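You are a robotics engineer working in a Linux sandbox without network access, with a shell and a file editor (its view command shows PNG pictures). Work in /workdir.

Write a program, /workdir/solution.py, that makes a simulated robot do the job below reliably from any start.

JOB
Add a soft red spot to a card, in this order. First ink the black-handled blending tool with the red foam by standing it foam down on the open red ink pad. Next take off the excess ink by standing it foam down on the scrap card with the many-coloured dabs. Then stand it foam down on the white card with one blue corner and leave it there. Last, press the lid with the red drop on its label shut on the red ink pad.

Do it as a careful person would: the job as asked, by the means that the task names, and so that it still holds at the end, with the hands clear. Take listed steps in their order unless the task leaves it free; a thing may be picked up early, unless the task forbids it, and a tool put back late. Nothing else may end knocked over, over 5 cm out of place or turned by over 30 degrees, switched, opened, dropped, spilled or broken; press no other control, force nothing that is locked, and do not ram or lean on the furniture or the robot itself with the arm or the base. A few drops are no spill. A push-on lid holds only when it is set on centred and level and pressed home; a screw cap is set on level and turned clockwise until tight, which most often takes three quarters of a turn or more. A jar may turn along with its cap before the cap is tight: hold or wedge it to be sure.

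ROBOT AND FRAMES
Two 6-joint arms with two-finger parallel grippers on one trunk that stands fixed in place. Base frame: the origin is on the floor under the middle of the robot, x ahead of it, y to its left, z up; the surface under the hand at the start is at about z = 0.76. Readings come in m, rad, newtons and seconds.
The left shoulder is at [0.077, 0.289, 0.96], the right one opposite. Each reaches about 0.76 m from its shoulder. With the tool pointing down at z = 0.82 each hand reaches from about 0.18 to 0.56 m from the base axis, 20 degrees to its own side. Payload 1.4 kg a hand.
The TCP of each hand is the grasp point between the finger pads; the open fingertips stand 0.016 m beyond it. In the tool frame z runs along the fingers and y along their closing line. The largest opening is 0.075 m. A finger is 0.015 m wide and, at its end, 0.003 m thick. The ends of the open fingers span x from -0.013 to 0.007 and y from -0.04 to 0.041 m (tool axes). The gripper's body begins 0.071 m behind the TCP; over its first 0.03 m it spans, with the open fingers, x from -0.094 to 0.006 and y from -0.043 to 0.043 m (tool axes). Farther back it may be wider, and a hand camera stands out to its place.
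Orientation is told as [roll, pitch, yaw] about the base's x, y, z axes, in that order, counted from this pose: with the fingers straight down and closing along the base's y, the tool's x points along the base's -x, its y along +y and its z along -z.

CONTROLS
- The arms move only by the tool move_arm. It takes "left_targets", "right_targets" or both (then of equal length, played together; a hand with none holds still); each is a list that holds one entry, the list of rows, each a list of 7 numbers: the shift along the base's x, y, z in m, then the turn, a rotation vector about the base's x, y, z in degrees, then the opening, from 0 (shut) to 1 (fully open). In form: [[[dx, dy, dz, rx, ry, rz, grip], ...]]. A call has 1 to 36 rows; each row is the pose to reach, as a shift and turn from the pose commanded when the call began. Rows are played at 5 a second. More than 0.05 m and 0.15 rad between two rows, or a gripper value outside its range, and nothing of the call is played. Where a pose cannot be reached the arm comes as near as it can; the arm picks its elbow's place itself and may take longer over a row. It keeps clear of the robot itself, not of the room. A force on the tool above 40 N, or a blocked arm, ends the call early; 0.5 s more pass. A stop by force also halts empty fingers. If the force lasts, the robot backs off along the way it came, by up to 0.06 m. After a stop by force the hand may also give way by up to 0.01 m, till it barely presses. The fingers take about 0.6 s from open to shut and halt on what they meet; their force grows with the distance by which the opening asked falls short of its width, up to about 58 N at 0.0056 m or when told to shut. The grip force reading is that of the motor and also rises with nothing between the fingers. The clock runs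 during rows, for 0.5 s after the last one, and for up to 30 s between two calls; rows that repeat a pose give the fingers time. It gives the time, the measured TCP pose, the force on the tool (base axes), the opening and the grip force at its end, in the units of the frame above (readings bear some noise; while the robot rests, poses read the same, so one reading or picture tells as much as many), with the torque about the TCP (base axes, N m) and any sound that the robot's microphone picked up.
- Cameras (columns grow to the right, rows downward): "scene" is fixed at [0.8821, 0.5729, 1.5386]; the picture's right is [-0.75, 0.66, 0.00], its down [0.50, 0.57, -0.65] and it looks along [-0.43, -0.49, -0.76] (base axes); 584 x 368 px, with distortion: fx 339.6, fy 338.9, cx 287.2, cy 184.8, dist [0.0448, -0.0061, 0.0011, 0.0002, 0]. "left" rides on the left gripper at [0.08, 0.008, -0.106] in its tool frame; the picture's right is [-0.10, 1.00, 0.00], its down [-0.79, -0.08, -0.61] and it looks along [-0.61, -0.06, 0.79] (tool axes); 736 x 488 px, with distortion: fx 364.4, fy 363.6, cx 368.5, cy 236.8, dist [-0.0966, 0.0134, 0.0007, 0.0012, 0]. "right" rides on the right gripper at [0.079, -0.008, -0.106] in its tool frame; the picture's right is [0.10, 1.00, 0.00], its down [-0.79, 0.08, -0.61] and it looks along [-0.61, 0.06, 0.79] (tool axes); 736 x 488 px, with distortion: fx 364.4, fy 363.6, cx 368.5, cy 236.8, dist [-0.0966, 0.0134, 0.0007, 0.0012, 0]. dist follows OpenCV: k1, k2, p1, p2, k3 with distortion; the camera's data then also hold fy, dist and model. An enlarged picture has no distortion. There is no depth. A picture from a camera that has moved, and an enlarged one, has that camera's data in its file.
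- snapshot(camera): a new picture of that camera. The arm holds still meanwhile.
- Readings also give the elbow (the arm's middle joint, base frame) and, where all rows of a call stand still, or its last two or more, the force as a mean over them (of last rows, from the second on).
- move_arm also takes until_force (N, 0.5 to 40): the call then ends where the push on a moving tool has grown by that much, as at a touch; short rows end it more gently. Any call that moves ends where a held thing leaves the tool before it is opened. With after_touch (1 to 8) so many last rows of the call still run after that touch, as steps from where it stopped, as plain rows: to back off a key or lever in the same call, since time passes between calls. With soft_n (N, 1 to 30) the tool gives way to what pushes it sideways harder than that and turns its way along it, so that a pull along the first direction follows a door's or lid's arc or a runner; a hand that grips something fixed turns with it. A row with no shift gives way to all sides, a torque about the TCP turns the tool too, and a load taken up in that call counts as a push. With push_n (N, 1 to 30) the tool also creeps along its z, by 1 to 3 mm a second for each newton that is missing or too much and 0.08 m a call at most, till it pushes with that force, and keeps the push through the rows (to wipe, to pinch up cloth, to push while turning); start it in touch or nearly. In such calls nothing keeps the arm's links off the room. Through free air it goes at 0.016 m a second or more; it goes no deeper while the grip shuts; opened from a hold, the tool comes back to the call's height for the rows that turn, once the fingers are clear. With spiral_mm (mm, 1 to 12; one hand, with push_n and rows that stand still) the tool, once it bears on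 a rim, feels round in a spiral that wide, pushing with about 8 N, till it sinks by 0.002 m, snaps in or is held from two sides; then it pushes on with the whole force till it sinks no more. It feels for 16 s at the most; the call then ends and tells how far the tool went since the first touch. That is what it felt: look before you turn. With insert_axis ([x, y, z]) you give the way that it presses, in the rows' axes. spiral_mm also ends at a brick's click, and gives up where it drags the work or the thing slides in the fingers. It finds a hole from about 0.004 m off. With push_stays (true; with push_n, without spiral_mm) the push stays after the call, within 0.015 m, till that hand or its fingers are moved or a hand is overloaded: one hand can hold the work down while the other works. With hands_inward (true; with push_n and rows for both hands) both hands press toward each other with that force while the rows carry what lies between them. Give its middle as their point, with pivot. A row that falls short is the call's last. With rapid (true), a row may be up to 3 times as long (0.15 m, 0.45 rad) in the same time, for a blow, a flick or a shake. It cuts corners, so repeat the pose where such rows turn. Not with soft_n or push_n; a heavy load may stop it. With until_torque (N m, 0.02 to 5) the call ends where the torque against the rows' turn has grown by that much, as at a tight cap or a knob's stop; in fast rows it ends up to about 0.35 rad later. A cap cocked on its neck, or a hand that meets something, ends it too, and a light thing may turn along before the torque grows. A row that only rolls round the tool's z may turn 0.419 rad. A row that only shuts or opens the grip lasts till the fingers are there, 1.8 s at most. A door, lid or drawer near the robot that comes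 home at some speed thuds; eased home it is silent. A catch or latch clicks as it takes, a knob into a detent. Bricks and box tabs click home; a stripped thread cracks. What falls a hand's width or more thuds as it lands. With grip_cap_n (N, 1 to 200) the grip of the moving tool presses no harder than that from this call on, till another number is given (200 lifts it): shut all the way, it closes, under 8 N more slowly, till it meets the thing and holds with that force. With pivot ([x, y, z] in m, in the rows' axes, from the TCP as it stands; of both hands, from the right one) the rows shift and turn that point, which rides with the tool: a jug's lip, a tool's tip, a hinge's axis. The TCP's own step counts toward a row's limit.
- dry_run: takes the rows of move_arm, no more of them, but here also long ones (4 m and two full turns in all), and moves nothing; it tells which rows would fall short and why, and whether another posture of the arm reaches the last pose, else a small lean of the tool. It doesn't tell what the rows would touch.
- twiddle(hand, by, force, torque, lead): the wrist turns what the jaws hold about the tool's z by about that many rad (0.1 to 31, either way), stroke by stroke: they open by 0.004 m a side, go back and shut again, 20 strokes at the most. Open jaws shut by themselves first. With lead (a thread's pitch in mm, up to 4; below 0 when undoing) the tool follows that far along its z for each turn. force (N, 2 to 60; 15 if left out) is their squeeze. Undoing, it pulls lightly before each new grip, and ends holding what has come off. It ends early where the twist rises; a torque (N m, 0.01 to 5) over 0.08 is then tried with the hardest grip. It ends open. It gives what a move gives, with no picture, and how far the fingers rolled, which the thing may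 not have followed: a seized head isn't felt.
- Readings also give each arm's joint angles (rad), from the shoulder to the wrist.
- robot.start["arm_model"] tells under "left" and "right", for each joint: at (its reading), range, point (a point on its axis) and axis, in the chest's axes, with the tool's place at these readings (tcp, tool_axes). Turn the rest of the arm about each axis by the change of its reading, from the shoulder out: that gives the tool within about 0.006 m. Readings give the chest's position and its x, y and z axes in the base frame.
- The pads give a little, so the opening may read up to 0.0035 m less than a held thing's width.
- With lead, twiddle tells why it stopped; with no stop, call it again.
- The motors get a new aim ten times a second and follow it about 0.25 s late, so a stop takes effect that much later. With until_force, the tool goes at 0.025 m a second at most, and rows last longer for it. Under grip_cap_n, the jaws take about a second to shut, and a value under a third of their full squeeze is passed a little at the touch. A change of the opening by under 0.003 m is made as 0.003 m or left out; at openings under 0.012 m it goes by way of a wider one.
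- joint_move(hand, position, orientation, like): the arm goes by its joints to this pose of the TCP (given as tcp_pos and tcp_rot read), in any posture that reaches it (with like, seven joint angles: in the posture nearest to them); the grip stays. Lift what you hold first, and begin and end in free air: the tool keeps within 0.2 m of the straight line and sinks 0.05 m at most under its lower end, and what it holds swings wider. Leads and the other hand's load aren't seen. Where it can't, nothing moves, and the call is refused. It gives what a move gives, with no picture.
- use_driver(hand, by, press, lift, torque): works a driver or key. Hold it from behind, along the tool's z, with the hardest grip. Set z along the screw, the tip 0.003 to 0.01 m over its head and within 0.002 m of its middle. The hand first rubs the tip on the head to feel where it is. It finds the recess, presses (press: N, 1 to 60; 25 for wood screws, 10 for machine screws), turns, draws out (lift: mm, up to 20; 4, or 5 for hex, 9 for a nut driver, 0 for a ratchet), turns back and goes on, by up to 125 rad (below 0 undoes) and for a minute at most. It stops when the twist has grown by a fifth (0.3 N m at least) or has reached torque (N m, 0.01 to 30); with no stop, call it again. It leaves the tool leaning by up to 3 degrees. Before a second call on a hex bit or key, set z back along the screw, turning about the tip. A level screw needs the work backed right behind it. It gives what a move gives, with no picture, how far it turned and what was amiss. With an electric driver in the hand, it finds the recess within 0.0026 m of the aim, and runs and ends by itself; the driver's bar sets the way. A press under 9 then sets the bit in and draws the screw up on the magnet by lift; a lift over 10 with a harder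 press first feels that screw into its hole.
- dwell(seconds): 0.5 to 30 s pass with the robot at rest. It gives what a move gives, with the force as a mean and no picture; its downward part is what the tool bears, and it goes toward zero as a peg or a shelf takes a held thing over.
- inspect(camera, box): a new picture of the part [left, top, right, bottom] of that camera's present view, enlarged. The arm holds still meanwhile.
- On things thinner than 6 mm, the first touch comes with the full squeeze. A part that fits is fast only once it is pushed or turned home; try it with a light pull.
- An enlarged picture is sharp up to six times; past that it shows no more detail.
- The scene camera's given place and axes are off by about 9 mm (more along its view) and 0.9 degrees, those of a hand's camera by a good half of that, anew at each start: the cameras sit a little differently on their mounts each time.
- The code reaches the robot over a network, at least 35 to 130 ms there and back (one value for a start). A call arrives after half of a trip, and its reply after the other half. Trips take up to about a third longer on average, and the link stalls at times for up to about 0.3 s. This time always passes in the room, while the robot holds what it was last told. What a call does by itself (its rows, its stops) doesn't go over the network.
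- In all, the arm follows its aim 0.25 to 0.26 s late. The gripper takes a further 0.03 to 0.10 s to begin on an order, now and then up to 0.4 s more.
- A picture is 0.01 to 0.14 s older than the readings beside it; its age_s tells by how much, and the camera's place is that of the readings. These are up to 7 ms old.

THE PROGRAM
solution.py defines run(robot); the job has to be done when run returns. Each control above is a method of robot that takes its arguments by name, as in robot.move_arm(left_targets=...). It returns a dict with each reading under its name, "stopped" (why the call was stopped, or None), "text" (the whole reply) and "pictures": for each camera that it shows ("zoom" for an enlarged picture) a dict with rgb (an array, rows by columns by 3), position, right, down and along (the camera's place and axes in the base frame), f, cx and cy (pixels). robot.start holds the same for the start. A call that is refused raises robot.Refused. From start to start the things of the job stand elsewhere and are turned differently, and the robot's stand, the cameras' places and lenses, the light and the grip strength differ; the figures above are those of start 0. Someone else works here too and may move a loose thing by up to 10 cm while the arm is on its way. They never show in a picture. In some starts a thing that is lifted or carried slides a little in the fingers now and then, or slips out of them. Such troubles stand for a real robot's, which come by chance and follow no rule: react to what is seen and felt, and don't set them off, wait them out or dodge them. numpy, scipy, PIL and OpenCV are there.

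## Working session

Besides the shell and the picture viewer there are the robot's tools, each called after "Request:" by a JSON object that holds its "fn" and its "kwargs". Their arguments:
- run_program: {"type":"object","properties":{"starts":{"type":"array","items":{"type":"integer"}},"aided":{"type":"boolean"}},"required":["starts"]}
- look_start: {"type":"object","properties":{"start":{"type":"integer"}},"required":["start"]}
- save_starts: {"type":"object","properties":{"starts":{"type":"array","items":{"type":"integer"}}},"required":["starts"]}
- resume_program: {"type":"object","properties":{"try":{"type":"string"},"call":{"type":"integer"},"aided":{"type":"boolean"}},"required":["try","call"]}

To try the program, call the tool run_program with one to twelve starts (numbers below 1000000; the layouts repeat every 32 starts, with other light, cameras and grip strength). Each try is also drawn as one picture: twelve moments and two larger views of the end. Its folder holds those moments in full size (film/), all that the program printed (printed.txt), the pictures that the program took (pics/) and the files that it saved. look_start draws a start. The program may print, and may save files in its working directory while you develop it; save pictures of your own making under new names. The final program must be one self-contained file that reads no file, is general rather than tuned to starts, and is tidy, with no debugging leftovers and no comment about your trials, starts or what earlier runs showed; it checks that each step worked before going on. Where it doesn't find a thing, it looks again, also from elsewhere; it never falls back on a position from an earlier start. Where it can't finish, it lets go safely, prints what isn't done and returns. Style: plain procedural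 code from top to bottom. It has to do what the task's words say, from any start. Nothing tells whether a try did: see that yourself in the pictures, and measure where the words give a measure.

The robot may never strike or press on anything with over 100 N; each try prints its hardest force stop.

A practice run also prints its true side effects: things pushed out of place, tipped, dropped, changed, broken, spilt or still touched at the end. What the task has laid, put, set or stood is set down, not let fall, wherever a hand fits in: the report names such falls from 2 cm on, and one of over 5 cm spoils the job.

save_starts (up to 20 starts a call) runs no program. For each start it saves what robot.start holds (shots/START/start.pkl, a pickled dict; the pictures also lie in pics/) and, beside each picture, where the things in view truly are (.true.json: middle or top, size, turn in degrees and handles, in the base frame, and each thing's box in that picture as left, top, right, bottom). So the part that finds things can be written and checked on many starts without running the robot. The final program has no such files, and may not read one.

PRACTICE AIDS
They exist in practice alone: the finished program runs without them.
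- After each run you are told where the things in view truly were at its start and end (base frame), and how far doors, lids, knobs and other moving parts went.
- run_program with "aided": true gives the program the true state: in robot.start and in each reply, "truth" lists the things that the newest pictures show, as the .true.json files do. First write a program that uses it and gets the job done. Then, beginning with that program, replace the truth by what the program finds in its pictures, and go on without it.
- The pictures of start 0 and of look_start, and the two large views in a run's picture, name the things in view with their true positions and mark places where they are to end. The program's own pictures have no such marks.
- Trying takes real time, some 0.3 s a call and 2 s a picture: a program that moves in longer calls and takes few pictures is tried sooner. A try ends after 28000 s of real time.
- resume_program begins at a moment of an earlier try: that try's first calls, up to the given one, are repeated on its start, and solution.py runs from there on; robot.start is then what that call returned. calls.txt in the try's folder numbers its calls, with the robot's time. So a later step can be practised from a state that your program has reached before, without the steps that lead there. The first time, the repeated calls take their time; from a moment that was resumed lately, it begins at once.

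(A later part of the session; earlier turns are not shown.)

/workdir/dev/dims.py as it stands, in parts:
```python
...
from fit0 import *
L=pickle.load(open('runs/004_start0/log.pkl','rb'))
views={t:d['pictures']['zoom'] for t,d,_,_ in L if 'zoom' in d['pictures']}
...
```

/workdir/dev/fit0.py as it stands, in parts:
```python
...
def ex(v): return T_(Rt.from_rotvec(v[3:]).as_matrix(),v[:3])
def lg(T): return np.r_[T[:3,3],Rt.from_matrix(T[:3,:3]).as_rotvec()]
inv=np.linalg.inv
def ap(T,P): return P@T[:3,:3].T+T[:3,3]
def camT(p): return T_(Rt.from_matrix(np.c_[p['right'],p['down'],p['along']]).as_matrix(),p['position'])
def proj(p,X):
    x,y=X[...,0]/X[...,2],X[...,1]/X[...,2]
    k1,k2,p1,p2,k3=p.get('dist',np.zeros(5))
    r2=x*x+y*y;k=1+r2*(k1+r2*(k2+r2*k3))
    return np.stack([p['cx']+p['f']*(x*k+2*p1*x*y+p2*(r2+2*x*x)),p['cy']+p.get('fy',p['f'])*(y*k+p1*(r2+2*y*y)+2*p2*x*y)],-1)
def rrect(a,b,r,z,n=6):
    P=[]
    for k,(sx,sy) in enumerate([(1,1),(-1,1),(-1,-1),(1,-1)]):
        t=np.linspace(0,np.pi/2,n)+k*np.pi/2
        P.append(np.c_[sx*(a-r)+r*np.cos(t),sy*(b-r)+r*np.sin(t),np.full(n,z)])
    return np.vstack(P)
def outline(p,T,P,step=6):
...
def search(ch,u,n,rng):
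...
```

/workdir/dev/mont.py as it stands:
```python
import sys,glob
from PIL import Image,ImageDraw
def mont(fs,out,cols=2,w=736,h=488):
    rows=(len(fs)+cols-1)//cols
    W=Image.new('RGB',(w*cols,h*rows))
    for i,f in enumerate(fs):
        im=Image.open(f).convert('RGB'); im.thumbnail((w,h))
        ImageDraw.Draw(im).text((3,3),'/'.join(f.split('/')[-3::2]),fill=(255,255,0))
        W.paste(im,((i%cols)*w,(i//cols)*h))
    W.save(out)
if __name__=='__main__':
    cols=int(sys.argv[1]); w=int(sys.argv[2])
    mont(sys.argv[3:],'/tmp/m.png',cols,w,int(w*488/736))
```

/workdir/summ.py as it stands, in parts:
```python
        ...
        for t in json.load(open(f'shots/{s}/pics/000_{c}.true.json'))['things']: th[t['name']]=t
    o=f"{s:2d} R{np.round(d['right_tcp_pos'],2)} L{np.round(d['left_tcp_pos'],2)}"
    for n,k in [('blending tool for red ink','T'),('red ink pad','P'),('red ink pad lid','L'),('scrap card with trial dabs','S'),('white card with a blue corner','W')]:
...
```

Request:
{"fn": "run_program", "kwargs": {"starts": [1,2,8,13,24,29], "aided": true}}

```text
start 1: the program ran to its end; ended at 54 s after 60 calls; force stops 0; side effects: none; picture: runs/005_start1/film.png
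truly, at the start (base frame, m): blending tool for red ink middle [0.362, -0.324, 0.802], turned 88.0 degrees; red ink pad middle [0.33, -0.138, 0.768], turned 171.0 degrees; scrap card with trial dabs middle [0.45, -0.41, 0.761], its own corners [[0.373, -0.366, 0.76], [0.388, -0.473, 0.76], [0.527, -0.454, 0.76], [0.512, -0.347, 0.76]], 100% lying open; white card with a blue corner middle [0.539, -0.174, 0.761], its own corners [[0.469, -0.119, 0.76], [0.469, -0.227, 0.76], [0.609, -0.228, 0.76], [0.609, -0.12, 0.76]], 100% lying open; red ink pad lid middle [0.37, -0.01, 0.767], turned -90.0 degrees; ink roller middle [0.517, -0.62, 0.767], turned -90.0 degrees; red foam pad middle [0.362, -0.324, 0.763], turned 88.0 degrees; rubber roller middle [0.584, -0.62, 0.776], turned to 1.8 degrees (shut 0.0, open 360.0); craft heat tool middle [0.546, -0.735, 0.785], turned -90.0 degrees; blue ink pad middle [0.545, -0.042, 0.768], turned -59.0 degrees; cream card middle [0.52, 0.315, 0.761], its own corners [[0.452, 0.371, 0.76], [0.448, 0.263, 0.76], [0.588, 0.258, 0.76], [0.592, 0.366, 0.76]], 100% lying open; blue ink pad lid middle [0.634, 0.001, 0.767], turned -64.0 degrees; blending tool for blue ink middle [0.553, -0.256, 0.773], turned -84.0 degrees; embosser lever middle [0.517, -0.94, 0.875], turned to -0.0 degrees (shut 0.0, open 33.0)
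truly, at the end (base frame, m): blending tool for red ink middle [0.362, -0.324, 0.802], turned 88.0 degrees; red ink pad middle [0.33, -0.138, 0.768], turned 171.0 degrees; scrap card with trial dabs middle [0.45, -0.41, 0.761], its own corners [[0.373, -0.366, 0.76], [0.388, -0.473, 0.76], [0.527, -0.454, 0.76], [0.512, -0.347, 0.76]], 100% lying open; white card with a blue corner middle [0.539, -0.174, 0.761], its own corners [[0.469, -0.119, 0.76], [0.469, -0.227, 0.76], [0.609, -0.228, 0.76], [0.609, -0.12, 0.76]], 100% lying open; red foam pad middle [0.362, -0.324, 0.763], turned 88.0 degrees; cream card middle [0.52, 0.315, 0.761], its own corners [[0.452, 0.371, 0.76], [0.448, 0.263, 0.76], [0.588, 0.258, 0.76], [0.592, 0.366, 0.76]], 100% lying open; stamping platform lid middle [0.528, 0.53, 0.773], turned to -0.5 degrees (shut 0.0, open 171.0); blending tool for blue ink middle [0.553, -0.256, 0.773], turned -84.0 degrees; stamping platform middle [0.531, 0.53, 0.769], turned -90.0 degrees; blue foam pad middle [0.591, -0.251, 0.779], turned -84.0 degrees; red ink pad lid middle [0.37, -0.01, 0.767], turned -90.0 degrees; blue ink pad middle [0.545, -0.042, 0.768], turned -59.0 degrees
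truly, parts that move: rubber roller turns from 0 (shut) to 360 (open) degrees: 1.8 at the start, 1.8 to 1.8 on the way, 1.8 at the end; embosser lever turns from 0 (shut) to 33 (open) degrees: -0 at the start, -0 to -0 on the way, -0 at the end; stamping platform lid turns from 0 (shut) to 171 (open) degrees: -0.5 at the start, -0.5 to -0.5 on the way, -0.5 at the end
lear posture reaches the last pose from here; it does with the tool turned by [-0.506, -0.14, 0.0] rad about the base axes)', 'truth': [{'name': 'blending tool for red ink', 'centre': [0.362, -0.324, 0.802], 'size': [0.031, 0.031, 0.072], 'yaw': 88.0, 'tilt': 0, 'foot_top_z': [0.766, 0.838]}, {'name': 'red ink pad', 'centre': [0.33, -0.138, 0.768], 'size': [0.096, 0.069, 0.016], 'yaw': 171.0, 'tilt': 0, 'foot_top_z': [0.76, 0.775]}, {'name': 'scrap card with trial dabs', 'centre': [0.45, -0.41, 0.761], 'corners': [[0.527, -0.454, 0.76], [0.512, -0.347, 0.76], [0.373, -0.366, 0.76], [0.388, -0.473, 0.76]], 'top_z': 0.761, 'own_corners': [[0.373, -0.366, 0.76], [0.388, -0.473, 0.76], [0.527, -0.454, 0.76], [0.512, -0.347, 0.76]], 'lies_open': 1.0}, {'name': 'white card with a blue corner', 'centre': [0.539, -0.174, 0.761], 'corners': [[0.609, -0.228, 0.76], [0.609, -0.12, 0.76], [0.469, -0.119, 0.76], [0.469, -0.227, 0.76]], 'top_z': 0.761, 'own_corners': [[0.469, -0.119, 0.76], [0.469, -0.227, 0.76], [0.609, -0.228, 0.76], [0.609, -0.12, 0.76]], 'lies_open': 1.0}, {'name': 'red foam pad', 'centre': [0.362, -0.324, 0.763], 'size': [0.032, 0.032, 0.006], 'yaw': 88.0, 'tilt': 180, 'foot_top_z': [0.76, 0.766]}, {'name': 'cream card', 'centre': [0.52, 0.315, 0.761], 'corners': [[0.592, 0.366, 0.76], [0.452, 0.371, 0.76], [0.448, 0.263, 0.76], [0.588, 0.258, 0.76]], 'top_z': 0.761, 'own_corners': [[0.452, 0.371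, 0.76], [0.448, 0.263, 0.76], [0.588, 0.258, 0.76], [0.592, 0.366, 0.76]], 'lies_open': 1.0}, {'name': 'stamping platform lid', 'centre': [0.528, 0.53, 0.773], 'handles': [[0.453, 0.53, 0.792]], 'moves': 'turns', 'axis': [0.0, 1.0, 0.0], 'pivot': [0.621, 0.53, 0.774], 'now': -0.5, 'shut_open': [0.0, 171.0]}, {'name': 'blending tool for blue ink', 'centre': [0.553, -0.256, 0.773], 'size': [0.031, 0.031, 0.072], 'yaw': -84.0, 'tilt': 99, 'foot_top_z': [0.75, 0.795]}, {'name': 'stamping platform', 'centre': [0.531, 0.53, 0.769], 'size': [0.15, 0.192, 0.018], 'yaw': -90.0, 'tilt': 0, 'foot_top_z': [0.76, 0.778]}, {'name': 'blue foam pad', 'centre': [0.591, -0.251, 0.779], 'size': [0.032, 0.032, 0.006], 'yaw': -84.0, 'tilt': 81, 'foot_top_z': [0.76, 0.797]}, {'name': 'red ink pad lid', 'centre': [0.37, -0.01, 0.767], 'size': [0.096, 0.069, 0.014], 'yaw': -90.0, 'tilt': 0, 'foot_top_z': [0.76, 0.774]}, {'name': 'blue ink pad', 'centre': [0.545, -0.042, 0.768], 'size': [0.096, 0.069, 0.016], 'yaw': -59.0, 'tilt': 0, 'foot_top_z': [0.76, 0.775]}], 'pictures': {}}

start 2: the program ran to its end; ended at 51 s after 60 calls; force stops 0; side effects: none; picture: runs/005_start2/film.png
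truly, at the start (base frame, m): blending tool for red ink middle [0.353, -0.305, 0.802], turned -23.0 degrees; red ink pad middle [0.419, -0.183, 0.768], turned 76.0 degrees; scrap card with trial dabs middle [0.5, -0.46, 0.761], its own corners [[0.423, -0.416, 0.76], [0.438, -0.523, 0.76], [0.577, -0.504, 0.76], [0.562, -0.397, 0.76]], 100% lying open; white card with a blue corner middle [0.589, -0.224, 0.761], its own corners [[0.519, -0.169, 0.76], [0.519, -0.277, 0.76], [0.659, -0.278, 0.76], [0.659, -0.17, 0.76]], 100% lying open; red foam pad middle [0.353, -0.305, 0.763], turned -23.0 degrees; red ink pad lid middle [0.42, -0.06, 0.767], turned -90.0 degrees; blue ink pad middle [0.595, -0.092, 0.768], turned -59.0 degrees; blending tool for blue ink middle [0.603, -0.306, 0.773], turned -84.0 degrees; blue foam pad middle [0.641, -0.301, 0.779], turned -84.0 degrees; blue ink pad lid middle [0.684, -0.049, 0.767], turned -64.0 degrees; cream card middle [0.57, 0.265, 0.761], its own corners [[0.502, 0.321, 0.76], [0.498, 0.213, 0.76], [0.638, 0.208, 0.76], [0.642, 0.316, 0.76]], 100% lying open
truly, at the end (base frame, m): blending tool for red ink middle [0.353, -0.305, 0.802], turned -23.0 degrees; red ink pad middle [0.419, -0.183, 0.768], turned 76.0 degrees; scrap card with trial dabs middle [0.5, -0.46, 0.761], its own corners [[0.423, -0.416, 0.76], [0.438, -0.523, 0.76], [0.577, -0.504, 0.76], [0.562, -0.397, 0.76]], 100% lying open; white card with a blue corner middle [0.589, -0.224, 0.761], its own corners [[0.519, -0.169, 0.76], [0.519, -0.277, 0.76], [0.659, -0.278, 0.76], [0.659, -0.17, 0.76]], 100% lying open; red foam pad middle [0.353, -0.305, 0.763], turned -23.0 degrees; red ink pad lid middle [0.42, -0.06, 0.767], turned -90.0 degrees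; stamping platform lid middle [0.578, 0.48, 0.773], turned to -0.5 degrees (shut 0.0, open 171.0); stamping platform middle [0.581, 0.48, 0.769], turned -90.0 degrees; blending tool for blue ink middle [0.603, -0.306, 0.773], turned -84.0 degrees; blue foam pad middle [0.641, -0.301, 0.779], turned -84.0 degrees; cream card middle [0.57, 0.265, 0.761], its own corners [[0.502, 0.321, 0.76], [0.498, 0.213, 0.76], [0.638, 0.208, 0.76], [0.642, 0.316, 0.76]], 100% lying open; blue ink pad middle [0.595, -0.092, 0.768], turned -59.0 degrees
truly, parts that move: stamping platform lid turns from 0 (shut) to 171 (open) degrees: -0.5 at the start, -0.5 to -0.5 on the way, -0.5 at the end; rubber roller turns from 0 (shut) to 360 (open) degrees: 1.8 at the start, 1.8 to 1.8 on the way, 1.8 at the end
ear posture reaches the last pose from here; it does with the tool turned by [-0.506, -0.14, 0.0] rad about the base axes)', 'truth': [{'name': 'blending tool for red ink', 'centre': [0.353, -0.305, 0.802], 'size': [0.031, 0.031, 0.072], 'yaw': -23.0, 'tilt': 0, 'foot_top_z': [0.766, 0.838]}, {'name': 'red ink pad', 'centre': [0.419, -0.183, 0.768], 'size': [0.096, 0.069, 0.016], 'yaw': 76.0, 'tilt': 0, 'foot_top_z': [0.76, 0.775]}, {'name': 'scrap card with trial dabs', 'centre': [0.5, -0.46, 0.761], 'corners': [[0.577, -0.504, 0.76], [0.562, -0.397, 0.76], [0.423, -0.416, 0.76], [0.438, -0.523, 0.76]], 'top_z': 0.761, 'own_corners': [[0.423, -0.416, 0.76], [0.438, -0.523, 0.76], [0.577, -0.504, 0.76], [0.562, -0.397, 0.76]], 'lies_open': 1.0}, {'name': 'white card with a blue corner', 'centre': [0.589, -0.224, 0.761], 'corners': [[0.659, -0.278, 0.76], [0.659, -0.17, 0.76], [0.519, -0.169, 0.76], [0.519, -0.277, 0.76]], 'top_z': 0.761, 'own_corners': [[0.519, -0.169, 0.76], [0.519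, -0.277, 0.76], [0.659, -0.278, 0.76], [0.659, -0.17, 0.76]], 'lies_open': 1.0}, {'name': 'red foam pad', 'centre': [0.353, -0.305, 0.763], 'size': [0.032, 0.032, 0.006], 'yaw': -23.0, 'tilt': 180, 'foot_top_z': [0.76, 0.766]}, {'name': 'red ink pad lid', 'centre': [0.42, -0.06, 0.767], 'size': [0.096, 0.069, 0.014], 'yaw': -90.0, 'tilt': 0, 'foot_top_z': [0.76, 0.774]}, {'name': 'stamping platform lid', 'centre': [0.578, 0.48, 0.773], 'handles': [[0.503, 0.48, 0.792]], 'moves': 'turns', 'axis': [0.0, 1.0, 0.0], 'pivot': [0.671, 0.48, 0.774], 'now': -0.5, 'shut_open': [0.0, 171.0]}, {'name': 'stamping platform', 'centre': [0.581, 0.48, 0.769], 'size': [0.15, 0.192, 0.018], 'yaw': -90.0, 'tilt': 0, 'foot_top_z': [0.76, 0.778]}, {'name': 'blending tool for blue ink', 'centre': [0.603, -0.306, 0.773], 'size': [0.031, 0.031, 0.072], 'yaw': -84.0, 'tilt': 99, 'foot_top_z': [0.75, 0.795]}, {'name': 'blue foam pad', 'centre': [0.641, -0.301, 0.779], 'size': [0.032, 0.032, 0.006], 'yaw': -84.0, 'tilt': 81, 'foot_top_z': [0.76, 0.797]}, {'name': 'cream card', 'centre': [0.57, 0.265, 0.761], 'corners': [[0.642, 0.316, 0.76], [0.502, 0.321, 0.76], [0.498, 0.213, 0.76], [0.638, 0.208, 0.76]], 'top_z': 0.761, 'own_corners': [[0.502, 0.321, 0.76], [0.498, 0.213, 0.76], [0.638, 0.208, 0.76], [0.642, 0.316, 0.76]], 'lies_open': 1.0}, {'name': 'blue ink pad', 'centre': [0.595, -0.092, 0.768], 'size': [0.096, 0.069, 0.016], 'yaw': -59.0, 'tilt': 0, 'foot_top_z': [0.76, 0.775]}], 'pictures': {}}

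start 8: the program ran to its end; ended at 50 s after 60 calls; force stops 0; side effects: none; picture: runs/005_start8/film.png
truly, at the start (base frame, m): blending tool for red ink middle [0.425, -0.315, 0.802], turned -83.0 degrees; red ink pad middle [0.378, -0.217, 0.768], turned 61.0 degrees; scrap card with trial dabs middle [0.5, -0.46, 0.761], its own corners [[0.423, -0.416, 0.76], [0.438, -0.523, 0.76], [0.577, -0.504, 0.76], [0.562, -0.397, 0.76]], 100% lying open; white card with a blue corner middle [0.589, -0.224, 0.761], its own corners [[0.519, -0.169, 0.76], [0.519, -0.277, 0.76], [0.659, -0.278, 0.76], [0.659, -0.17, 0.76]], 100% lying open; red ink pad lid middle [0.42, -0.06, 0.767], turned -90.0 degrees; red foam pad middle [0.425, -0.315, 0.763], turned -83.0 degrees; blending tool for blue ink middle [0.603, -0.306, 0.773], turned -84.0 degrees; blue ink pad middle [0.595, -0.092, 0.768], turned -59.0 degrees; blue foam pad middle [0.641, -0.301, 0.779], turned -84.0 degrees; cream card middle [0.57, 0.265, 0.761], its own corners [[0.502, 0.321, 0.76], [0.498, 0.213, 0.76], [0.638, 0.208, 0.76], [0.642, 0.316, 0.76]], 100% lying open
truly, at the end (base frame, m): blending tool for red ink middle [0.425, -0.315, 0.802], turned -83.0 degrees; red ink pad middle [0.378, -0.217, 0.768], turned 61.0 degrees; scrap card with trial dabs middle [0.5, -0.46, 0.761], its own corners [[0.423, -0.416, 0.76], [0.438, -0.523, 0.76], [0.577, -0.504, 0.76], [0.562, -0.397, 0.76]], 100% lying open; white card with a blue corner middle [0.589, -0.224, 0.761], its own corners [[0.519, -0.169, 0.76], [0.519, -0.277, 0.76], [0.659, -0.278, 0.76], [0.659, -0.17, 0.76]], 100% lying open; red foam pad middle [0.425, -0.315, 0.763], turned -83.0 degrees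; red ink pad lid middle [0.42, -0.06, 0.767], turned -90.0 degrees; stamping platform lid middle [0.578, 0.48, 0.773], turned to -0.5 degrees (shut 0.0, open 171.0); stamping platform middle [0.581, 0.48, 0.769], turned -90.0 degrees; blending tool for blue ink middle [0.603, -0.306, 0.773], turned -84.0 degrees; cream card middle [0.57, 0.265, 0.761], its own corners [[0.502, 0.321, 0.76], [0.498, 0.213, 0.76], [0.638, 0.208, 0.76], [0.642, 0.316, 0.76]], 100% lying open; blue ink pad middle [0.595, -0.092, 0.768], turned -59.0 degrees
truly, parts that move: stamping platform lid turns from 0 (shut) to 171 (open) degrees: -0.5 at the start, -0.5 to -0.5 on the way, -0.5 at the end; rubber roller turns from 0 (shut) to 360 (open) degrees: 1.8 at the start, 1.8 to 1.8 on the way, 1.8 at the end
ear posture reaches the last pose from here; it does with the tool turned by [-0.506, -0.14, 0.0] rad about the base axes)', 'truth': [{'name': 'blending tool for red ink', 'centre': [0.425, -0.315, 0.802], 'size': [0.031, 0.031, 0.072], 'yaw': -83.0, 'tilt': 0, 'foot_top_z': [0.766, 0.838]}, {'name': 'red ink pad', 'centre': [0.378, -0.217, 0.768], 'size': [0.096, 0.069, 0.016], 'yaw': 61.0, 'tilt': 0, 'foot_top_z': [0.76, 0.775]}, {'name': 'scrap card with trial dabs', 'centre': [0.5, -0.46, 0.761], 'corners': [[0.577, -0.504, 0.76], [0.562, -0.397, 0.76], [0.423, -0.416, 0.76], [0.438, -0.523, 0.76]], 'top_z': 0.761, 'own_corners': [[0.423, -0.416, 0.76], [0.438, -0.523, 0.76], [0.577, -0.504, 0.76], [0.562, -0.397, 0.76]], 'lies_open': 1.0}, {'name': 'white card with a blue corner', 'centre': [0.589, -0.224, 0.761], 'corners': [[0.659, -0.278, 0.76], [0.659, -0.17, 0.76], [0.519, -0.169, 0.76], [0.519, -0.277, 0.76]], 'top_z': 0.761, 'own_corners': [[0.519, -0.169, 0.76], [0.519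, -0.277, 0.76], [0.659, -0.278, 0.76], [0.659, -0.17, 0.76]], 'lies_open': 1.0}, {'name': 'red foam pad', 'centre': [0.425, -0.315, 0.763], 'size': [0.032, 0.032, 0.006], 'yaw': -83.0, 'tilt': 180, 'foot_top_z': [0.76, 0.766]}, {'name': 'red ink pad lid', 'centre': [0.42, -0.06, 0.767], 'size': [0.096, 0.069, 0.014], 'yaw': -90.0, 'tilt': 0, 'foot_top_z': [0.76, 0.774]}, {'name': 'stamping platform lid', 'centre': [0.578, 0.48, 0.773], 'handles': [[0.503, 0.48, 0.792]], 'moves': 'turns', 'axis': [0.0, 1.0, 0.0], 'pivot': [0.671, 0.48, 0.774], 'now': -0.5, 'shut_open': [0.0, 171.0]}, {'name': 'stamping platform', 'centre': [0.581, 0.48, 0.769], 'size': [0.15, 0.192, 0.018], 'yaw': -90.0, 'tilt': 0, 'foot_top_z': [0.76, 0.778]}, {'name': 'blending tool for blue ink', 'centre': [0.603, -0.306, 0.773], 'size': [0.031, 0.031, 0.072], 'yaw': -84.0, 'tilt': 99, 'foot_top_z': [0.75, 0.795]}, {'name': 'cream card', 'centre': [0.57, 0.265, 0.761], 'corners': [[0.642, 0.316, 0.76], [0.502, 0.321, 0.76], [0.498, 0.213, 0.76], [0.638, 0.208, 0.76]], 'top_z': 0.761, 'own_corners': [[0.502, 0.321, 0.76], [0.498, 0.213, 0.76], [0.638, 0.208, 0.76], [0.642, 0.316, 0.76]], 'lies_open': 1.0}, {'name': 'blue foam pad', 'centre': [0.641, -0.301, 0.779], 'size': [0.032, 0.032, 0.006], 'yaw': -84.0, 'tilt': 81, 'foot_top_z': [0.76, 0.797]}, {'name': 'blue ink pad', 'centre': [0.595, -0.092, 0.768], 'size': [0.096, 0.069, 0.016], 'yaw': -59.0, 'tilt': 0, 'foot_top_z': [0.76, 0.775]}], 'pictures': {}}

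start 13: the program ran to its end; ended at 52 s after 60 calls; force stops 0; side effects: none; picture: runs/005_start13/film.png
truly, at the start (base frame, m): blending tool for red ink middle [0.494, -0.306, 0.802], turned 47.0 degrees; red ink pad middle [0.329, -0.224, 0.768], turned 143.0 degrees; scrap card with trial dabs middle [0.5, -0.46, 0.761], its own corners [[0.423, -0.416, 0.76], [0.438, -0.523, 0.76], [0.577, -0.504, 0.76], [0.562, -0.397, 0.76]], 100% lying open; white card with a blue corner middle [0.589, -0.224, 0.761], its own corners [[0.519, -0.169, 0.76], [0.519, -0.277, 0.76], [0.659, -0.278, 0.76], [0.659, -0.17, 0.76]], 100% lying open; red ink pad lid middle [0.42, -0.06, 0.767], turned -90.0 degrees; ink roller middle [0.567, -0.67, 0.767], turned -90.0 degrees; blue ink pad middle [0.595, -0.092, 0.768], turned -59.0 degrees; red foam pad middle [0.494, -0.306, 0.763], turned 47.0 degrees; rubber roller middle [0.634, -0.67, 0.776], turned to 1.8 degrees (shut 0.0, open 360.0); cream card middle [0.57, 0.265, 0.761], its own corners [[0.502, 0.321, 0.76], [0.498, 0.213, 0.76], [0.638, 0.208, 0.76], [0.642, 0.316, 0.76]], 100% lying open
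truly, at the end (base frame, m): blending tool for red ink middle [0.494, -0.306, 0.802], turned 47.0 degrees; red ink pad middle [0.329, -0.224, 0.768], turned 143.0 degrees; scrap card with trial dabs middle [0.5, -0.46, 0.761], its own corners [[0.423, -0.416, 0.76], [0.438, -0.523, 0.76], [0.577, -0.504, 0.76], [0.562, -0.397, 0.76]], 100% lying open; white card with a blue corner middle [0.589, -0.224, 0.761], its own corners [[0.519, -0.169, 0.76], [0.519, -0.277, 0.76], [0.659, -0.278, 0.76], [0.659, -0.17, 0.76]], 100% lying open; red foam pad middle [0.494, -0.306, 0.763], turned 47.0 degrees; red ink pad lid middle [0.42, -0.06, 0.767], turned -90.0 degrees; stamping platform lid middle [0.578, 0.48, 0.773], turned to -0.5 degrees (shut 0.0, open 171.0); stamping platform middle [0.581, 0.48, 0.769], turned -90.0 degrees; blending tool for blue ink middle [0.603, -0.306, 0.773], turned -84.0 degrees; cream card middle [0.57, 0.265, 0.761], its own corners [[0.502, 0.321, 0.76], [0.498, 0.213, 0.76], [0.638, 0.208, 0.76], [0.642, 0.316, 0.76]], 100% lying open; blue foam pad middle [0.641, -0.301, 0.779], turned -84.0 degrees; blue ink pad middle [0.595, -0.092, 0.768], turned -59.0 degrees
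truly, parts that move: rubber roller turns from 0 (shut) to 360 (open) degrees: 1.8 at the start, 1.8 to 1.8 on the way, 1.8 at the end; stamping platform lid turns from 0 (shut) to 171 (open) degrees: -0.5 at the start, -0.5 to -0.5 on the way, -0.5 at the end
lear posture reaches the last pose from here; it does with the tool turned by [-0.506, -0.14, 0.0] rad about the base axes)', 'truth': [{'name': 'blending tool for red ink', 'centre': [0.494, -0.306, 0.802], 'size': [0.031, 0.031, 0.072], 'yaw': 47.0, 'tilt': 0, 'foot_top_z': [0.766, 0.838]}, {'name': 'red ink pad', 'centre': [0.329, -0.224, 0.768], 'size': [0.096, 0.069, 0.016], 'yaw': 143.0, 'tilt': 0, 'foot_top_z': [0.76, 0.775]}, {'name': 'scrap card with trial dabs', 'centre': [0.5, -0.46, 0.761], 'corners': [[0.577, -0.504, 0.76], [0.562, -0.397, 0.76], [0.423, -0.416, 0.76], [0.438, -0.523, 0.76]], 'top_z': 0.761, 'own_corners': [[0.423, -0.416, 0.76], [0.438, -0.523, 0.76], [0.577, -0.504, 0.76], [0.562, -0.397, 0.76]], 'lies_open': 1.0}, {'name': 'white card with a blue corner', 'centre': [0.589, -0.224, 0.761], 'corners': [[0.659, -0.278, 0.76], [0.659, -0.17, 0.76], [0.519, -0.169, 0.76], [0.519, -0.277, 0.76]], 'top_z': 0.761, 'own_corners': [[0.519, -0.169, 0.76], [0.519, -0.277, 0.76], [0.659, -0.278, 0.76], [0.659, -0.17, 0.76]], 'lies_open': 1.0}, {'name': 'red foam pad', 'centre': [0.494, -0.306, 0.763], 'size': [0.032, 0.032, 0.006], 'yaw': 47.0, 'tilt': 180, 'foot_top_z': [0.76, 0.766]}, {'name': 'red ink pad lid', 'centre': [0.42, -0.06, 0.767], 'size': [0.096, 0.069, 0.014], 'yaw': -90.0, 'tilt': 0, 'foot_top_z': [0.76, 0.774]}, {'name': 'stamping platform lid', 'centre': [0.578, 0.48, 0.773], 'handles': [[0.503, 0.48, 0.792]], 'moves': 'turns', 'axis': [0.0, 1.0, 0.0], 'pivot': [0.671, 0.48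, 0.774], 'now': -0.5, 'shut_open': [0.0, 171.0]}, {'name': 'stamping platform', 'centre': [0.581, 0.48, 0.769], 'size': [0.15, 0.192, 0.018], 'yaw': -90.0, 'tilt': 0, 'foot_top_z': [0.76, 0.778]}, {'name': 'blending tool for blue ink', 'centre': [0.603, -0.306, 0.773], 'size': [0.031, 0.031, 0.072], 'yaw': -84.0, 'tilt': 99, 'foot_top_z': [0.75, 0.795]}, {'name': 'cream card', 'centre': [0.57, 0.265, 0.761], 'corners': [[0.642, 0.316, 0.76], [0.502, 0.321, 0.76], [0.498, 0.213, 0.76], [0.638, 0.208, 0.76]], 'top_z': 0.761, 'own_corners': [[0.502, 0.321, 0.76], [0.498, 0.213, 0.76], [0.638, 0.208, 0.76], [0.642, 0.316, 0.76]], 'lies_open': 1.0}, {'name': 'blue foam pad', 'centre': [0.641, -0.301, 0.779], 'size': [0.032, 0.032, 0.006], 'yaw': -84.0, 'tilt': 81, 'foot_top_z': [0.76, 0.797]}, {'name': 'blue ink pad', 'centre': [0.595, -0.092, 0.768], 'size': [0.096, 0.069, 0.016], 'yaw': -59.0, 'tilt': 0, 'foot_top_z': [0.76, 0.775]}], 'pictures': {}}

start 24: the program ran to its end; ended at 52 s after 60 calls; force stops 0; side effects: none; picture: runs/005_start24/film.png
truly, at the start (base frame, m): blending tool for red ink middle [0.398, -0.351, 0.802], turned 152.0 degrees; red ink pad middle [0.327, -0.232, 0.768], turned -66.0 degrees; scrap card with trial dabs middle [0.5, -0.51, 0.761], its own corners [[0.423, -0.466, 0.76], [0.438, -0.573, 0.76], [0.577, -0.554, 0.76], [0.562, -0.447, 0.76]], 100% lying open; white card with a blue corner middle [0.589, -0.274, 0.761], its own corners [[0.519, -0.219, 0.76], [0.519, -0.327, 0.76], [0.659, -0.328, 0.76], [0.659, -0.22, 0.76]], 100% lying open; red foam pad middle [0.398, -0.351, 0.763], turned 152.0 degrees; red ink pad lid middle [0.42, -0.11, 0.767], turned -90.0 degrees; blending tool for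 blue ink middle [0.603, -0.356, 0.773], turned -84.0 degrees; blue ink pad middle [0.595, -0.142, 0.768], turned -59.0 degrees; cream card middle [0.57, 0.215, 0.761], its own corners [[0.502, 0.271, 0.76], [0.498, 0.163, 0.76], [0.638, 0.158, 0.76], [0.642, 0.266, 0.76]], 100% lying open; blue foam pad middle [0.641, -0.351, 0.779], turned -84.0 degrees
truly, at the end (base frame, m): blending tool for red ink middle [0.398, -0.351, 0.802], turned 152.0 degrees; red ink pad middle [0.327, -0.232, 0.768], turned -66.0 degrees; scrap card with trial dabs middle [0.5, -0.51, 0.761], its own corners [[0.423, -0.466, 0.76], [0.438, -0.573, 0.76], [0.577, -0.554, 0.76], [0.562, -0.447, 0.76]], 100% lying open; white card with a blue corner middle [0.589, -0.274, 0.761], its own corners [[0.519, -0.219, 0.76], [0.519, -0.327, 0.76], [0.659, -0.328, 0.76], [0.659, -0.22, 0.76]], 100% lying open; red foam pad middle [0.398, -0.351, 0.763], turned 152.0 degrees; red ink pad lid middle [0.42, -0.11, 0.767], turned -90.0 degrees; stamping platform lid middle [0.578, 0.43, 0.773], turned to -0.5 degrees (shut 0.0, open 171.0); stamping platform middle [0.581, 0.43, 0.769], turned -90.0 degrees; blending tool for blue ink middle [0.603, -0.356, 0.773], turned -84.0 degrees; blue ink pad middle [0.595, -0.142, 0.768], turned -59.0 degrees; blue foam pad middle [0.641, -0.351, 0.779], turned -84.0 degrees; cream card middle [0.57, 0.215, 0.761], its own corners [[0.502, 0.271, 0.76], [0.498, 0.163, 0.76], [0.638, 0.158, 0.76], [0.642, 0.266, 0.76]], 100% lying open
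truly, parts that move: stamping platform lid turns from 0 (shut) to 171 (open) degrees: -0.5 at the start, -0.5 to -0.5 on the way, -0.5 at the end; rubber roller turns from 0 (shut) to 360 (open) degrees: 1.8 at the start, 1.8 to 1.8 on the way, 1.8 at the end
ar posture reaches the last pose from here; it does with the tool turned by [-0.506, -0.14, 0.0] rad about the base axes)', 'truth': [{'name': 'blending tool for red ink', 'centre': [0.398, -0.351, 0.802], 'size': [0.031, 0.031, 0.072], 'yaw': 152.0, 'tilt': 0, 'foot_top_z': [0.766, 0.838]}, {'name': 'red ink pad', 'centre': [0.327, -0.232, 0.768], 'size': [0.096, 0.069, 0.016], 'yaw': -66.0, 'tilt': 0, 'foot_top_z': [0.76, 0.775]}, {'name': 'scrap card with trial dabs', 'centre': [0.5, -0.51, 0.761], 'corners': [[0.577, -0.554, 0.76], [0.562, -0.447, 0.76], [0.423, -0.466, 0.76], [0.438, -0.573, 0.76]], 'top_z': 0.761, 'own_corners': [[0.423, -0.466, 0.76], [0.438, -0.573, 0.76], [0.577, -0.554, 0.76], [0.562, -0.447, 0.76]], 'lies_open': 1.0}, {'name': 'white card with a blue corner', 'centre': [0.589, -0.274, 0.761], 'corners': [[0.659, -0.328, 0.76], [0.659, -0.22, 0.76], [0.519, -0.219, 0.76], [0.519, -0.327, 0.76]], 'top_z': 0.761, 'own_corners': [[0.519, -0.219, 0.76], [0.519, -0.327, 0.76], [0.659, -0.328, 0.76], [0.659, -0.22, 0.76]], 'lies_open': 1.0}, {'name': 'red foam pad', 'centre': [0.398, -0.351, 0.763], 'size': [0.032, 0.032, 0.006], 'yaw': 152.0, 'tilt': 180, 'foot_top_z': [0.76, 0.766]}, {'name': 'red ink pad lid', 'centre': [0.42, -0.11, 0.767], 'size': [0.096, 0.069, 0.014], 'yaw': -90.0, 'tilt': 0, 'foot_top_z': [0.76, 0.774]}, {'name': 'stamping platform lid', 'centre': [0.578, 0.43, 0.773], 'handles': [[0.503, 0.43, 0.792]], 'moves': 'turns', 'axis': [0.0, 1.0, 0.0], 'pivot': [0.671, 0.43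, 0.774], 'now': -0.5, 'shut_open': [0.0, 171.0]}, {'name': 'stamping platform', 'centre': [0.581, 0.43, 0.769], 'size': [0.15, 0.192, 0.018], 'yaw': -90.0, 'tilt': 0, 'foot_top_z': [0.76, 0.778]}, {'name': 'blending tool for blue ink', 'centre': [0.603, -0.356, 0.773], 'size': [0.031, 0.031, 0.072], 'yaw': -84.0, 'tilt': 99, 'foot_top_z': [0.75, 0.795]}, {'name': 'blue ink pad', 'centre': [0.595, -0.142, 0.768], 'size': [0.096, 0.069, 0.016], 'yaw': -59.0, 'tilt': 0, 'foot_top_z': [0.76, 0.775]}, {'name': 'blue foam pad', 'centre': [0.641, -0.351, 0.779], 'size': [0.032, 0.032, 0.006], 'yaw': -84.0, 'tilt': 81, 'foot_top_z': [0.76, 0.797]}, {'name': 'cream card', 'centre': [0.57, 0.215, 0.761], 'corners': [[0.642, 0.266, 0.76], [0.502, 0.271, 0.76], [0.498, 0.163, 0.76], [0.638, 0.158, 0.76]], 'top_z': 0.761, 'own_corners': [[0.502, 0.271, 0.76], [0.498, 0.163, 0.76], [0.638, 0.158, 0.76], [0.642, 0.266, 0.76]], 'lies_open': 1.0}], 'pictures': {}}

start 29: the program ran to its end; ended at 53 s after 60 calls; force stops 0; side effects: none; picture: runs/005_start29/film.png
truly, at the start (base frame, m): blending tool for red ink middle [0.507, -0.404, 0.802], turned 64.0 degrees; red ink pad middle [0.398, -0.227, 0.768], turned 32.0 degrees; scrap card with trial dabs middle [0.5, -0.51, 0.761], its own corners [[0.423, -0.466, 0.76], [0.438, -0.573, 0.76], [0.577, -0.554, 0.76], [0.562, -0.447, 0.76]], 100% lying open; white card with a blue corner middle [0.589, -0.274, 0.761], its own corners [[0.519, -0.219, 0.76], [0.519, -0.327, 0.76], [0.659, -0.328, 0.76], [0.659, -0.22, 0.76]], 100% lying open; red ink pad lid middle [0.42, -0.11, 0.767], turned -90.0 degrees; red foam pad middle [0.507, -0.404, 0.763], turned 64.0 degrees; ink roller middle [0.567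, -0.72, 0.767], turned -90.0 degrees; cream card middle [0.57, 0.215, 0.761], its own corners [[0.502, 0.271, 0.76], [0.498, 0.163, 0.76], [0.638, 0.158, 0.76], [0.642, 0.266, 0.76]], 100% lying open; blue ink pad middle [0.595, -0.142, 0.768], turned -59.0 degrees; rubber roller middle [0.634, -0.72, 0.776], turned to 1.8 degrees (shut 0.0, open 360.0)
truly, at the end (base frame, m): blending tool for red ink middle [0.507, -0.404, 0.802], turned 64.0 degrees; red ink pad middle [0.398, -0.227, 0.768], turned 32.0 degrees; scrap card with trial dabs middle [0.5, -0.51, 0.761], its own corners [[0.423, -0.466, 0.76], [0.438, -0.573, 0.76], [0.577, -0.554, 0.76], [0.562, -0.447, 0.76]], 100% lying open; white card with a blue corner middle [0.589, -0.274, 0.761], its own corners [[0.519, -0.219, 0.76], [0.519, -0.327, 0.76], [0.659, -0.328, 0.76], [0.659, -0.22, 0.76]], 100% lying open; red ink pad lid middle [0.42, -0.11, 0.767], turned -90.0 degrees; red foam pad middle [0.507, -0.404, 0.763], turned 64.0 degrees; stamping platform lid middle [0.578, 0.43, 0.773], turned to -0.5 degrees (shut 0.0, open 171.0); stamping platform middle [0.581, 0.43, 0.769], turned -90.0 degrees; blending tool for blue ink middle [0.603, -0.356, 0.773], turned -84.0 degrees; blue ink pad middle [0.595, -0.142, 0.768], turned -59.0 degrees; blue foam pad middle [0.641, -0.351, 0.779], turned -84.0 degrees; cream card middle [0.57, 0.215, 0.761], its own corners [[0.502, 0.271, 0.76], [0.498, 0.163, 0.76], [0.638, 0.158, 0.76], [0.642, 0.266, 0.76]], 100% lying open
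truly, parts that move: rubber roller turns from 0 (shut) to 360 (open) degrees: 1.8 at the start, 1.8 to 1.8 on the way, 1.8 at the end; stamping platform lid turns from 0 (shut) to 171 (open) degrees: -0.5 at the start, -0.5 to -0.5 on the way, -0.5 at the end
clear posture reaches the last pose from here; it does with the tool turned by [-0.506, -0.14, 0.0] rad about the base axes)', 'truth': [{'name': 'blending tool for red ink', 'centre': [0.507, -0.404, 0.802], 'size': [0.031, 0.031, 0.072], 'yaw': 64.0, 'tilt': 0, 'foot_top_z': [0.766, 0.838]}, {'name': 'red ink pad', 'centre': [0.398, -0.227, 0.768], 'size': [0.096, 0.069, 0.016], 'yaw': 32.0, 'tilt': 0, 'foot_top_z': [0.76, 0.775]}, {'name': 'scrap card with trial dabs', 'centre': [0.5, -0.51, 0.761], 'corners': [[0.577, -0.554, 0.76], [0.562, -0.447, 0.76], [0.423, -0.466, 0.76], [0.438, -0.573, 0.76]], 'top_z': 0.761, 'own_corners': [[0.423, -0.466, 0.76], [0.438, -0.573, 0.76], [0.577, -0.554, 0.76], [0.562, -0.447, 0.76]], 'lies_open': 1.0}, {'name': 'white card with a blue corner', 'centre': [0.589, -0.274, 0.761], 'corners': [[0.659, -0.328, 0.76], [0.659, -0.22, 0.76], [0.519, -0.219, 0.76], [0.519, -0.327, 0.76]], 'top_z': 0.761, 'own_corners': [[0.519, -0.219, 0.76], [0.519, -0.327, 0.76], [0.659, -0.328, 0.76], [0.659, -0.22, 0.76]], 'lies_open': 1.0}, {'name': 'red ink pad lid', 'centre': [0.42, -0.11, 0.767], 'size': [0.096, 0.069, 0.014], 'yaw': -90.0, 'tilt': 0, 'foot_top_z': [0.76, 0.774]}, {'name': 'red foam pad', 'centre': [0.507, -0.404, 0.763], 'size': [0.032, 0.032, 0.006], 'yaw': 64.0, 'tilt': 180, 'foot_top_z': [0.76, 0.766]}, {'name': 'stamping platform lid', 'centre': [0.578, 0.43, 0.773], 'handles': [[0.503, 0.43, 0.792]], 'moves': 'turns', 'axis': [0.0, 1.0, 0.0], 'pivot': [0.671, 0.43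, 0.774], 'now': -0.5, 'shut_open': [0.0, 171.0]}, {'name': 'stamping platform', 'centre': [0.581, 0.43, 0.769], 'size': [0.15, 0.192, 0.018], 'yaw': -90.0, 'tilt': 0, 'foot_top_z': [0.76, 0.778]}, {'name': 'blending tool for blue ink', 'centre': [0.603, -0.356, 0.773], 'size': [0.031, 0.031, 0.072], 'yaw': -84.0, 'tilt': 99, 'foot_top_z': [0.75, 0.795]}, {'name': 'blue ink pad', 'centre': [0.595, -0.142, 0.768], 'size': [0.096, 0.069, 0.016], 'yaw': -59.0, 'tilt': 0, 'foot_top_z': [0.76, 0.775]}, {'name': 'blue foam pad', 'centre': [0.641, -0.351, 0.779], 'size': [0.032, 0.032, 0.006], 'yaw': -84.0, 'tilt': 81, 'foot_top_z': [0.76, 0.797]}, {'name': 'cream card', 'centre': [0.57, 0.215, 0.761], 'corners': [[0.642, 0.266, 0.76], [0.502, 0.271, 0.76], [0.498, 0.163, 0.76], [0.638, 0.158, 0.76]], 'top_z': 0.761, 'own_corners': [[0.502, 0.271, 0.76], [0.498, 0.163, 0.76], [0.638, 0.158, 0.76], [0.642, 0.266, 0.76]], 'lies_open': 1.0}], 'pictures': {}}
```

```bash
cd /workdir
grep -o "'text': .\{0,600\}" runs/005_start1/printed.txt | cut -c1-700; cut -c1-200 runs/005_start1/printed.txt
cat > dev/camtrue.py <<'E'
import sys; sys.path.insert(0,'dev')
from fit0 import *
FELT=np.vstack([rrect(.0375,.0244,.0015,.0155),rrect(.0375,.0244,.0015,.011)])
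FL=np.vstack([rrect(.048,.0345,.007,0),rrect(.048,.0345,.007,.0047)])
LAB=rrect(.041,.027,.003,.014)
CARD=rrect(.07,.054,.0001,.0005,2)
def chans(rgb):
    f=gaussian_filter(rgb.astype(float),(0.8,0.8,0))
    return dict(red=f[...,0]-f[...,1]*0.5-f[...,2]*0.5,lum=f.mean(2),dark=-f[...,0],white=f.max(2))
def opose(t):
    if 'corners' in t:
        c=np.array(t['own_corners']); e=np.roll(c,-1,0)-c; k=np.argmax(np.linalg.norm(e,axis=1)); d=e[k]-e[(k+2)%4]
        return ex([*c.mean(0)[:2],.76,0,0,np.arctan2(d[1],d[0])])
    return ex([*t['centre'][:2],.76,0,0,np.radians(t['yaw'])])
PARTS={'red ink pad':[('red',FELT)],'red ink pad lid':[('lum',LAB)],'blue ink pad lid':[('lum',LAB)],'scrap card with trial dabs':[('white',CARD)],'white card with a blue corner':[('white',CARD)],'cream card':[('white',CARD)]}
def process(run):
    L=pickle.load(open(run+'/log.pkl','rb'))
    th={t['name']:t for _,d,_,_ in L for t in d.get('truth',[])}
    O={n:opose(th[n]) for n in PARTS if n in th}
    V=[(t,d) for t,d,_,_ in L if 'right' in d['pictures'] and t not in('start','grip')]
    st=np.array([d['pictures']['right']['rgb'] for t,d in V]).astype(float)
    med=np.percentile(st.max(3),85,axis=0)
    fm=cv2.dilate(((med<95)).astype(np.uint8),np.ones((11,11)))>0
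    fm[350:]=True
    out=[];ims=[]
    for tag,d in V:
        p=d['pictures']['right']; C=chans(p['rgb']); N=camT(p)
        def obs(T,rng,O=O):
            o=[]
            for n,Tn in O.items():
                for ch,P in PARTS[n]:
                    X=ap(inv(T)@Tn,P)
                    if X[:,2].min()<0.05 or np.abs(X[:,:2]/X[:,2:]).max()>1.6: continue
                    I,J,W,u,nn=outline(p,inv(T)@Tn,P,5)
                    m=(u[:,0]>4)&(u[:,0]<731)&(u[:,1]>4)&(u[:,1]<483)
                    m[m]&=~fm[u[m,1].astype(int),u[m,0].astype(int)]
                    if m.sum()<5: continue
                    dd,g=search(C[ch],u[m],nn[m],rng); k=g>5
                    S=(P[I]*(1-W)+P[J]*W)[m][k]
                    o.append((n,S,(u[m]+nn[m]*dd[:,None])[k],nn[m][k]))
            return o
        best=None
        for v0 in [np.zeros(6)]+[np.r_[0,0,0,a,b,0] for a in(-.05,.05) for b in (-.05,.05)]:
            T=N@ex(v0)
            for rng in [25,18,12,8,5,3,2]:
                o=obs(T,rng); S=np.vstack([ap(O[a[0]],a[1]) for a in o]); q=np.vstack([a[2] for a in o]); nn=np.vstack([a[3] for a in o])
                r=least_squares(lambda v:np.r_[((proj(p,ap(inv(T@ex(v)),S))-q)*nn).sum(1),v[:3]*20*rng,v[3:]*3*rng],np.zeros(6),loss='cauchy',f_scale=.3*rng,x_scale=[.01]*3+[.05]*3,max_nfev=8)
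                T=T@ex(r.x)
            sc=(abs(r.fun)<1).sum()
            if best is None or sc>best[0]: best=(sc,T,len(r.fun))
            if sc>.85*len(r.fun): break
        out.append(dict(tag=tag,T=best[1],p=p,d=d,obs=obs,C=C))
    names=list(O)
    for it in range(3):
        for v in out: 
            p=v['p'];C=v['C']; v['o']=[]
            for n,Tn in O.items():
                for ch,P in PARTS[n]:
                    X=ap(inv(v['T'])@Tn,P)
                    if X[:,2].min()<0.05 or np.abs(X[:,:2]/X[:,2:]).max()>1.6: continue
                    I,J,W,u,nn=outline(p,inv(v['T'])@Tn,P,7)
                    m=(u[:,0]>4)&(u[:,0]<731)&(u[:,1]>4)&(u[:,1]<483)
                    m[m]&=~fm[u[m,1].astype(int),u[m,0].astype(int)]
                    if m.sum()<5: continue
                    dd,g=search(C[ch],u[m],nn[m],3); k=g>5
                    v['o'].append((names.index(n),(P[I]*(1-W)+P[J]*W)[m][k],(u[m]+nn[m]*dd[:,None])[k],nn[m][k]))
        O0={n:opose(th[n]) for n in names}
        def res(x):
            Os=[O[n]@ex([x[3*i],x[3*i+1],0,0,0,x[3*i+2]]) for i,n in enumerate(names)]; k=3*len(names); r=[]
            for j,v in enumerate(out):
                Ti=inv(v['T']@ex(x[k+6*j:k+6*j+6]))
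                S=np.vstack([ap(Ti@Os[a[0]],a[1]) for a in v['o']])
                r.append(((proj(v['p'],S)-np.vstack([a[2] for a in v['o']]))*np.vstack([a[3] for a in v['o']])).sum(1))
            r+=[lg(inv(O0[n])@Os[i])*[1000,1000,0,0,0,50] for i,n in enumerate(names)]
            return np.concatenate(r)
        r=least_squares(res,np.zeros(3*len(names)+6*len(out)),loss='cauchy',f_scale=.5,x_scale='jac',max_nfev=5)
        x=r.x;k=3*len(names)
        O={n:O[n]@ex([x[3*i],x[3*i+1],0,0,0,x[3*i+2]]) for i,n in enumerate(names)}
        for j,v in enumerate(out): v['T']=v['T']@ex(x[k+6*j:k+6*j+6])
    R=[];i0=0
    for v in out:
        n=sum(len(a[1]) for a in v['o']); e=r.fun[i0:i0+n]; i0+=n
        N=camT(v['p']); d=v['d']
        R.append(dict(tag=v['tag'],T=v['T'],N=N,n=n,e=np.median(abs(e)),q=np.array(d['right_joint angles']),pos=d['right_tcp_pos'],rot=d['right_tcp_rot']))
    pickle.dump((R,L[0][1]['arm_model']['right'],O),open(run+'/true.pkl','wb'))
for r in sys.argv[1:]: process(r)
E
export OMP_NUM_THREADS=1; time ( (python3 dev/camtrue.py runs/005_start{1,2,8} &  python3 dev/camtrue.py runs/005_start{13,24,29}; wait) )
python3 - <<'E'
import sys; sys.path.insert(0,'/workdir/dev')
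from fit0 import *
R,am,O=pickle.load(open('/workdir/runs/005_start13/true.pkl','rb'))
for v in R:
    print('%-7s'%v['tag'],v['n'],round(v['e'],2),((v['T']-v['N'])[:3,3]*1000).round(1),np.degrees(Rt.from_matrix(v['T'][:3,:3]@v['N'][:3,:3].T).as_rotvec()).round(2))
E
```

```text
'text': 'right hand would fall short: row 1, 2, 3 (row 1: joint 4 at its end (1 is at the shoulder); short by 0.06 m and 0.0 rad; no clear posture reaches the last pose from here; it does with the tool turned by [-0.506, -0.14, 0.0] rad about the base axes)', 'right hand would fall short': 'row 1, 2, 3 (row 1: joint 4 at its end (1 is at the shoulder); short by 0.06 m and 0.0 rad; no clear posture reaches the last pose from here; it does with the tool turned by [-0.506, -0.14, 0.0] rad about the base axes)', 'truth': [{'name': 'blending tool for red ink', 'centre': [0.362, -0.324, 0.802], 'size': [0.0
{'stopped': None, 'text': 'right hand would fall short: row 1, 2, 3 (row 1: joint 4 at its end (1 is at the shoulder); short by 0.06 m and 0.0 rad; no clear posture reaches the last pose from here; itTraceback (most recent call last):
  File "/workdir/dev/camtrue.py", line 86, in <module>
    for r in sys.argv[1:]: process(r)
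                           ~~~~~~~^^^
  File "/workdir/dev/camtrue.py", line 84, in process
    R.append(dict(tag=v['tag'],T=v['T'],N=N,n=n,e=np.median(abs(e)),q=np.array(d['right_joint angles']),pos=d['right_tcp_pos'],rot=d['right_tcp_rot']))
                                                                               ~^^^^^^^^^^^^^^^^^^^^^^
KeyError: 'right_joint angles'
Traceback (most recent call last):
  File "/workdir/dev/camtrue.py", line 86, in <module>
    for r in sys.argv[1:]: process(r)
                           ~~~~~~~^^^
  File "/workdir/dev/camtrue.py", line 84, in process
    R.append(dict(tag=v['tag'],T=v['T'],N=N,n=n,e=np.median(abs(e)),q=np.array(d['right_joint angles']),pos=d['right_tcp_pos'],rot=d['right_tcp_rot']))
                                                                               ~^^^^^^^^^^^^^^^^^^^^^^
KeyError: 'right_joint angles'

real	0m11.836s
user	0m20.278s
sys	0m1.540s
Traceback (most recent call last):
  File "<stdin>", line 3, in <module>
FileNotFoundError: [Errno 2] No such file or directory: '/workdir/runs/005_start13/true.pkl'
```

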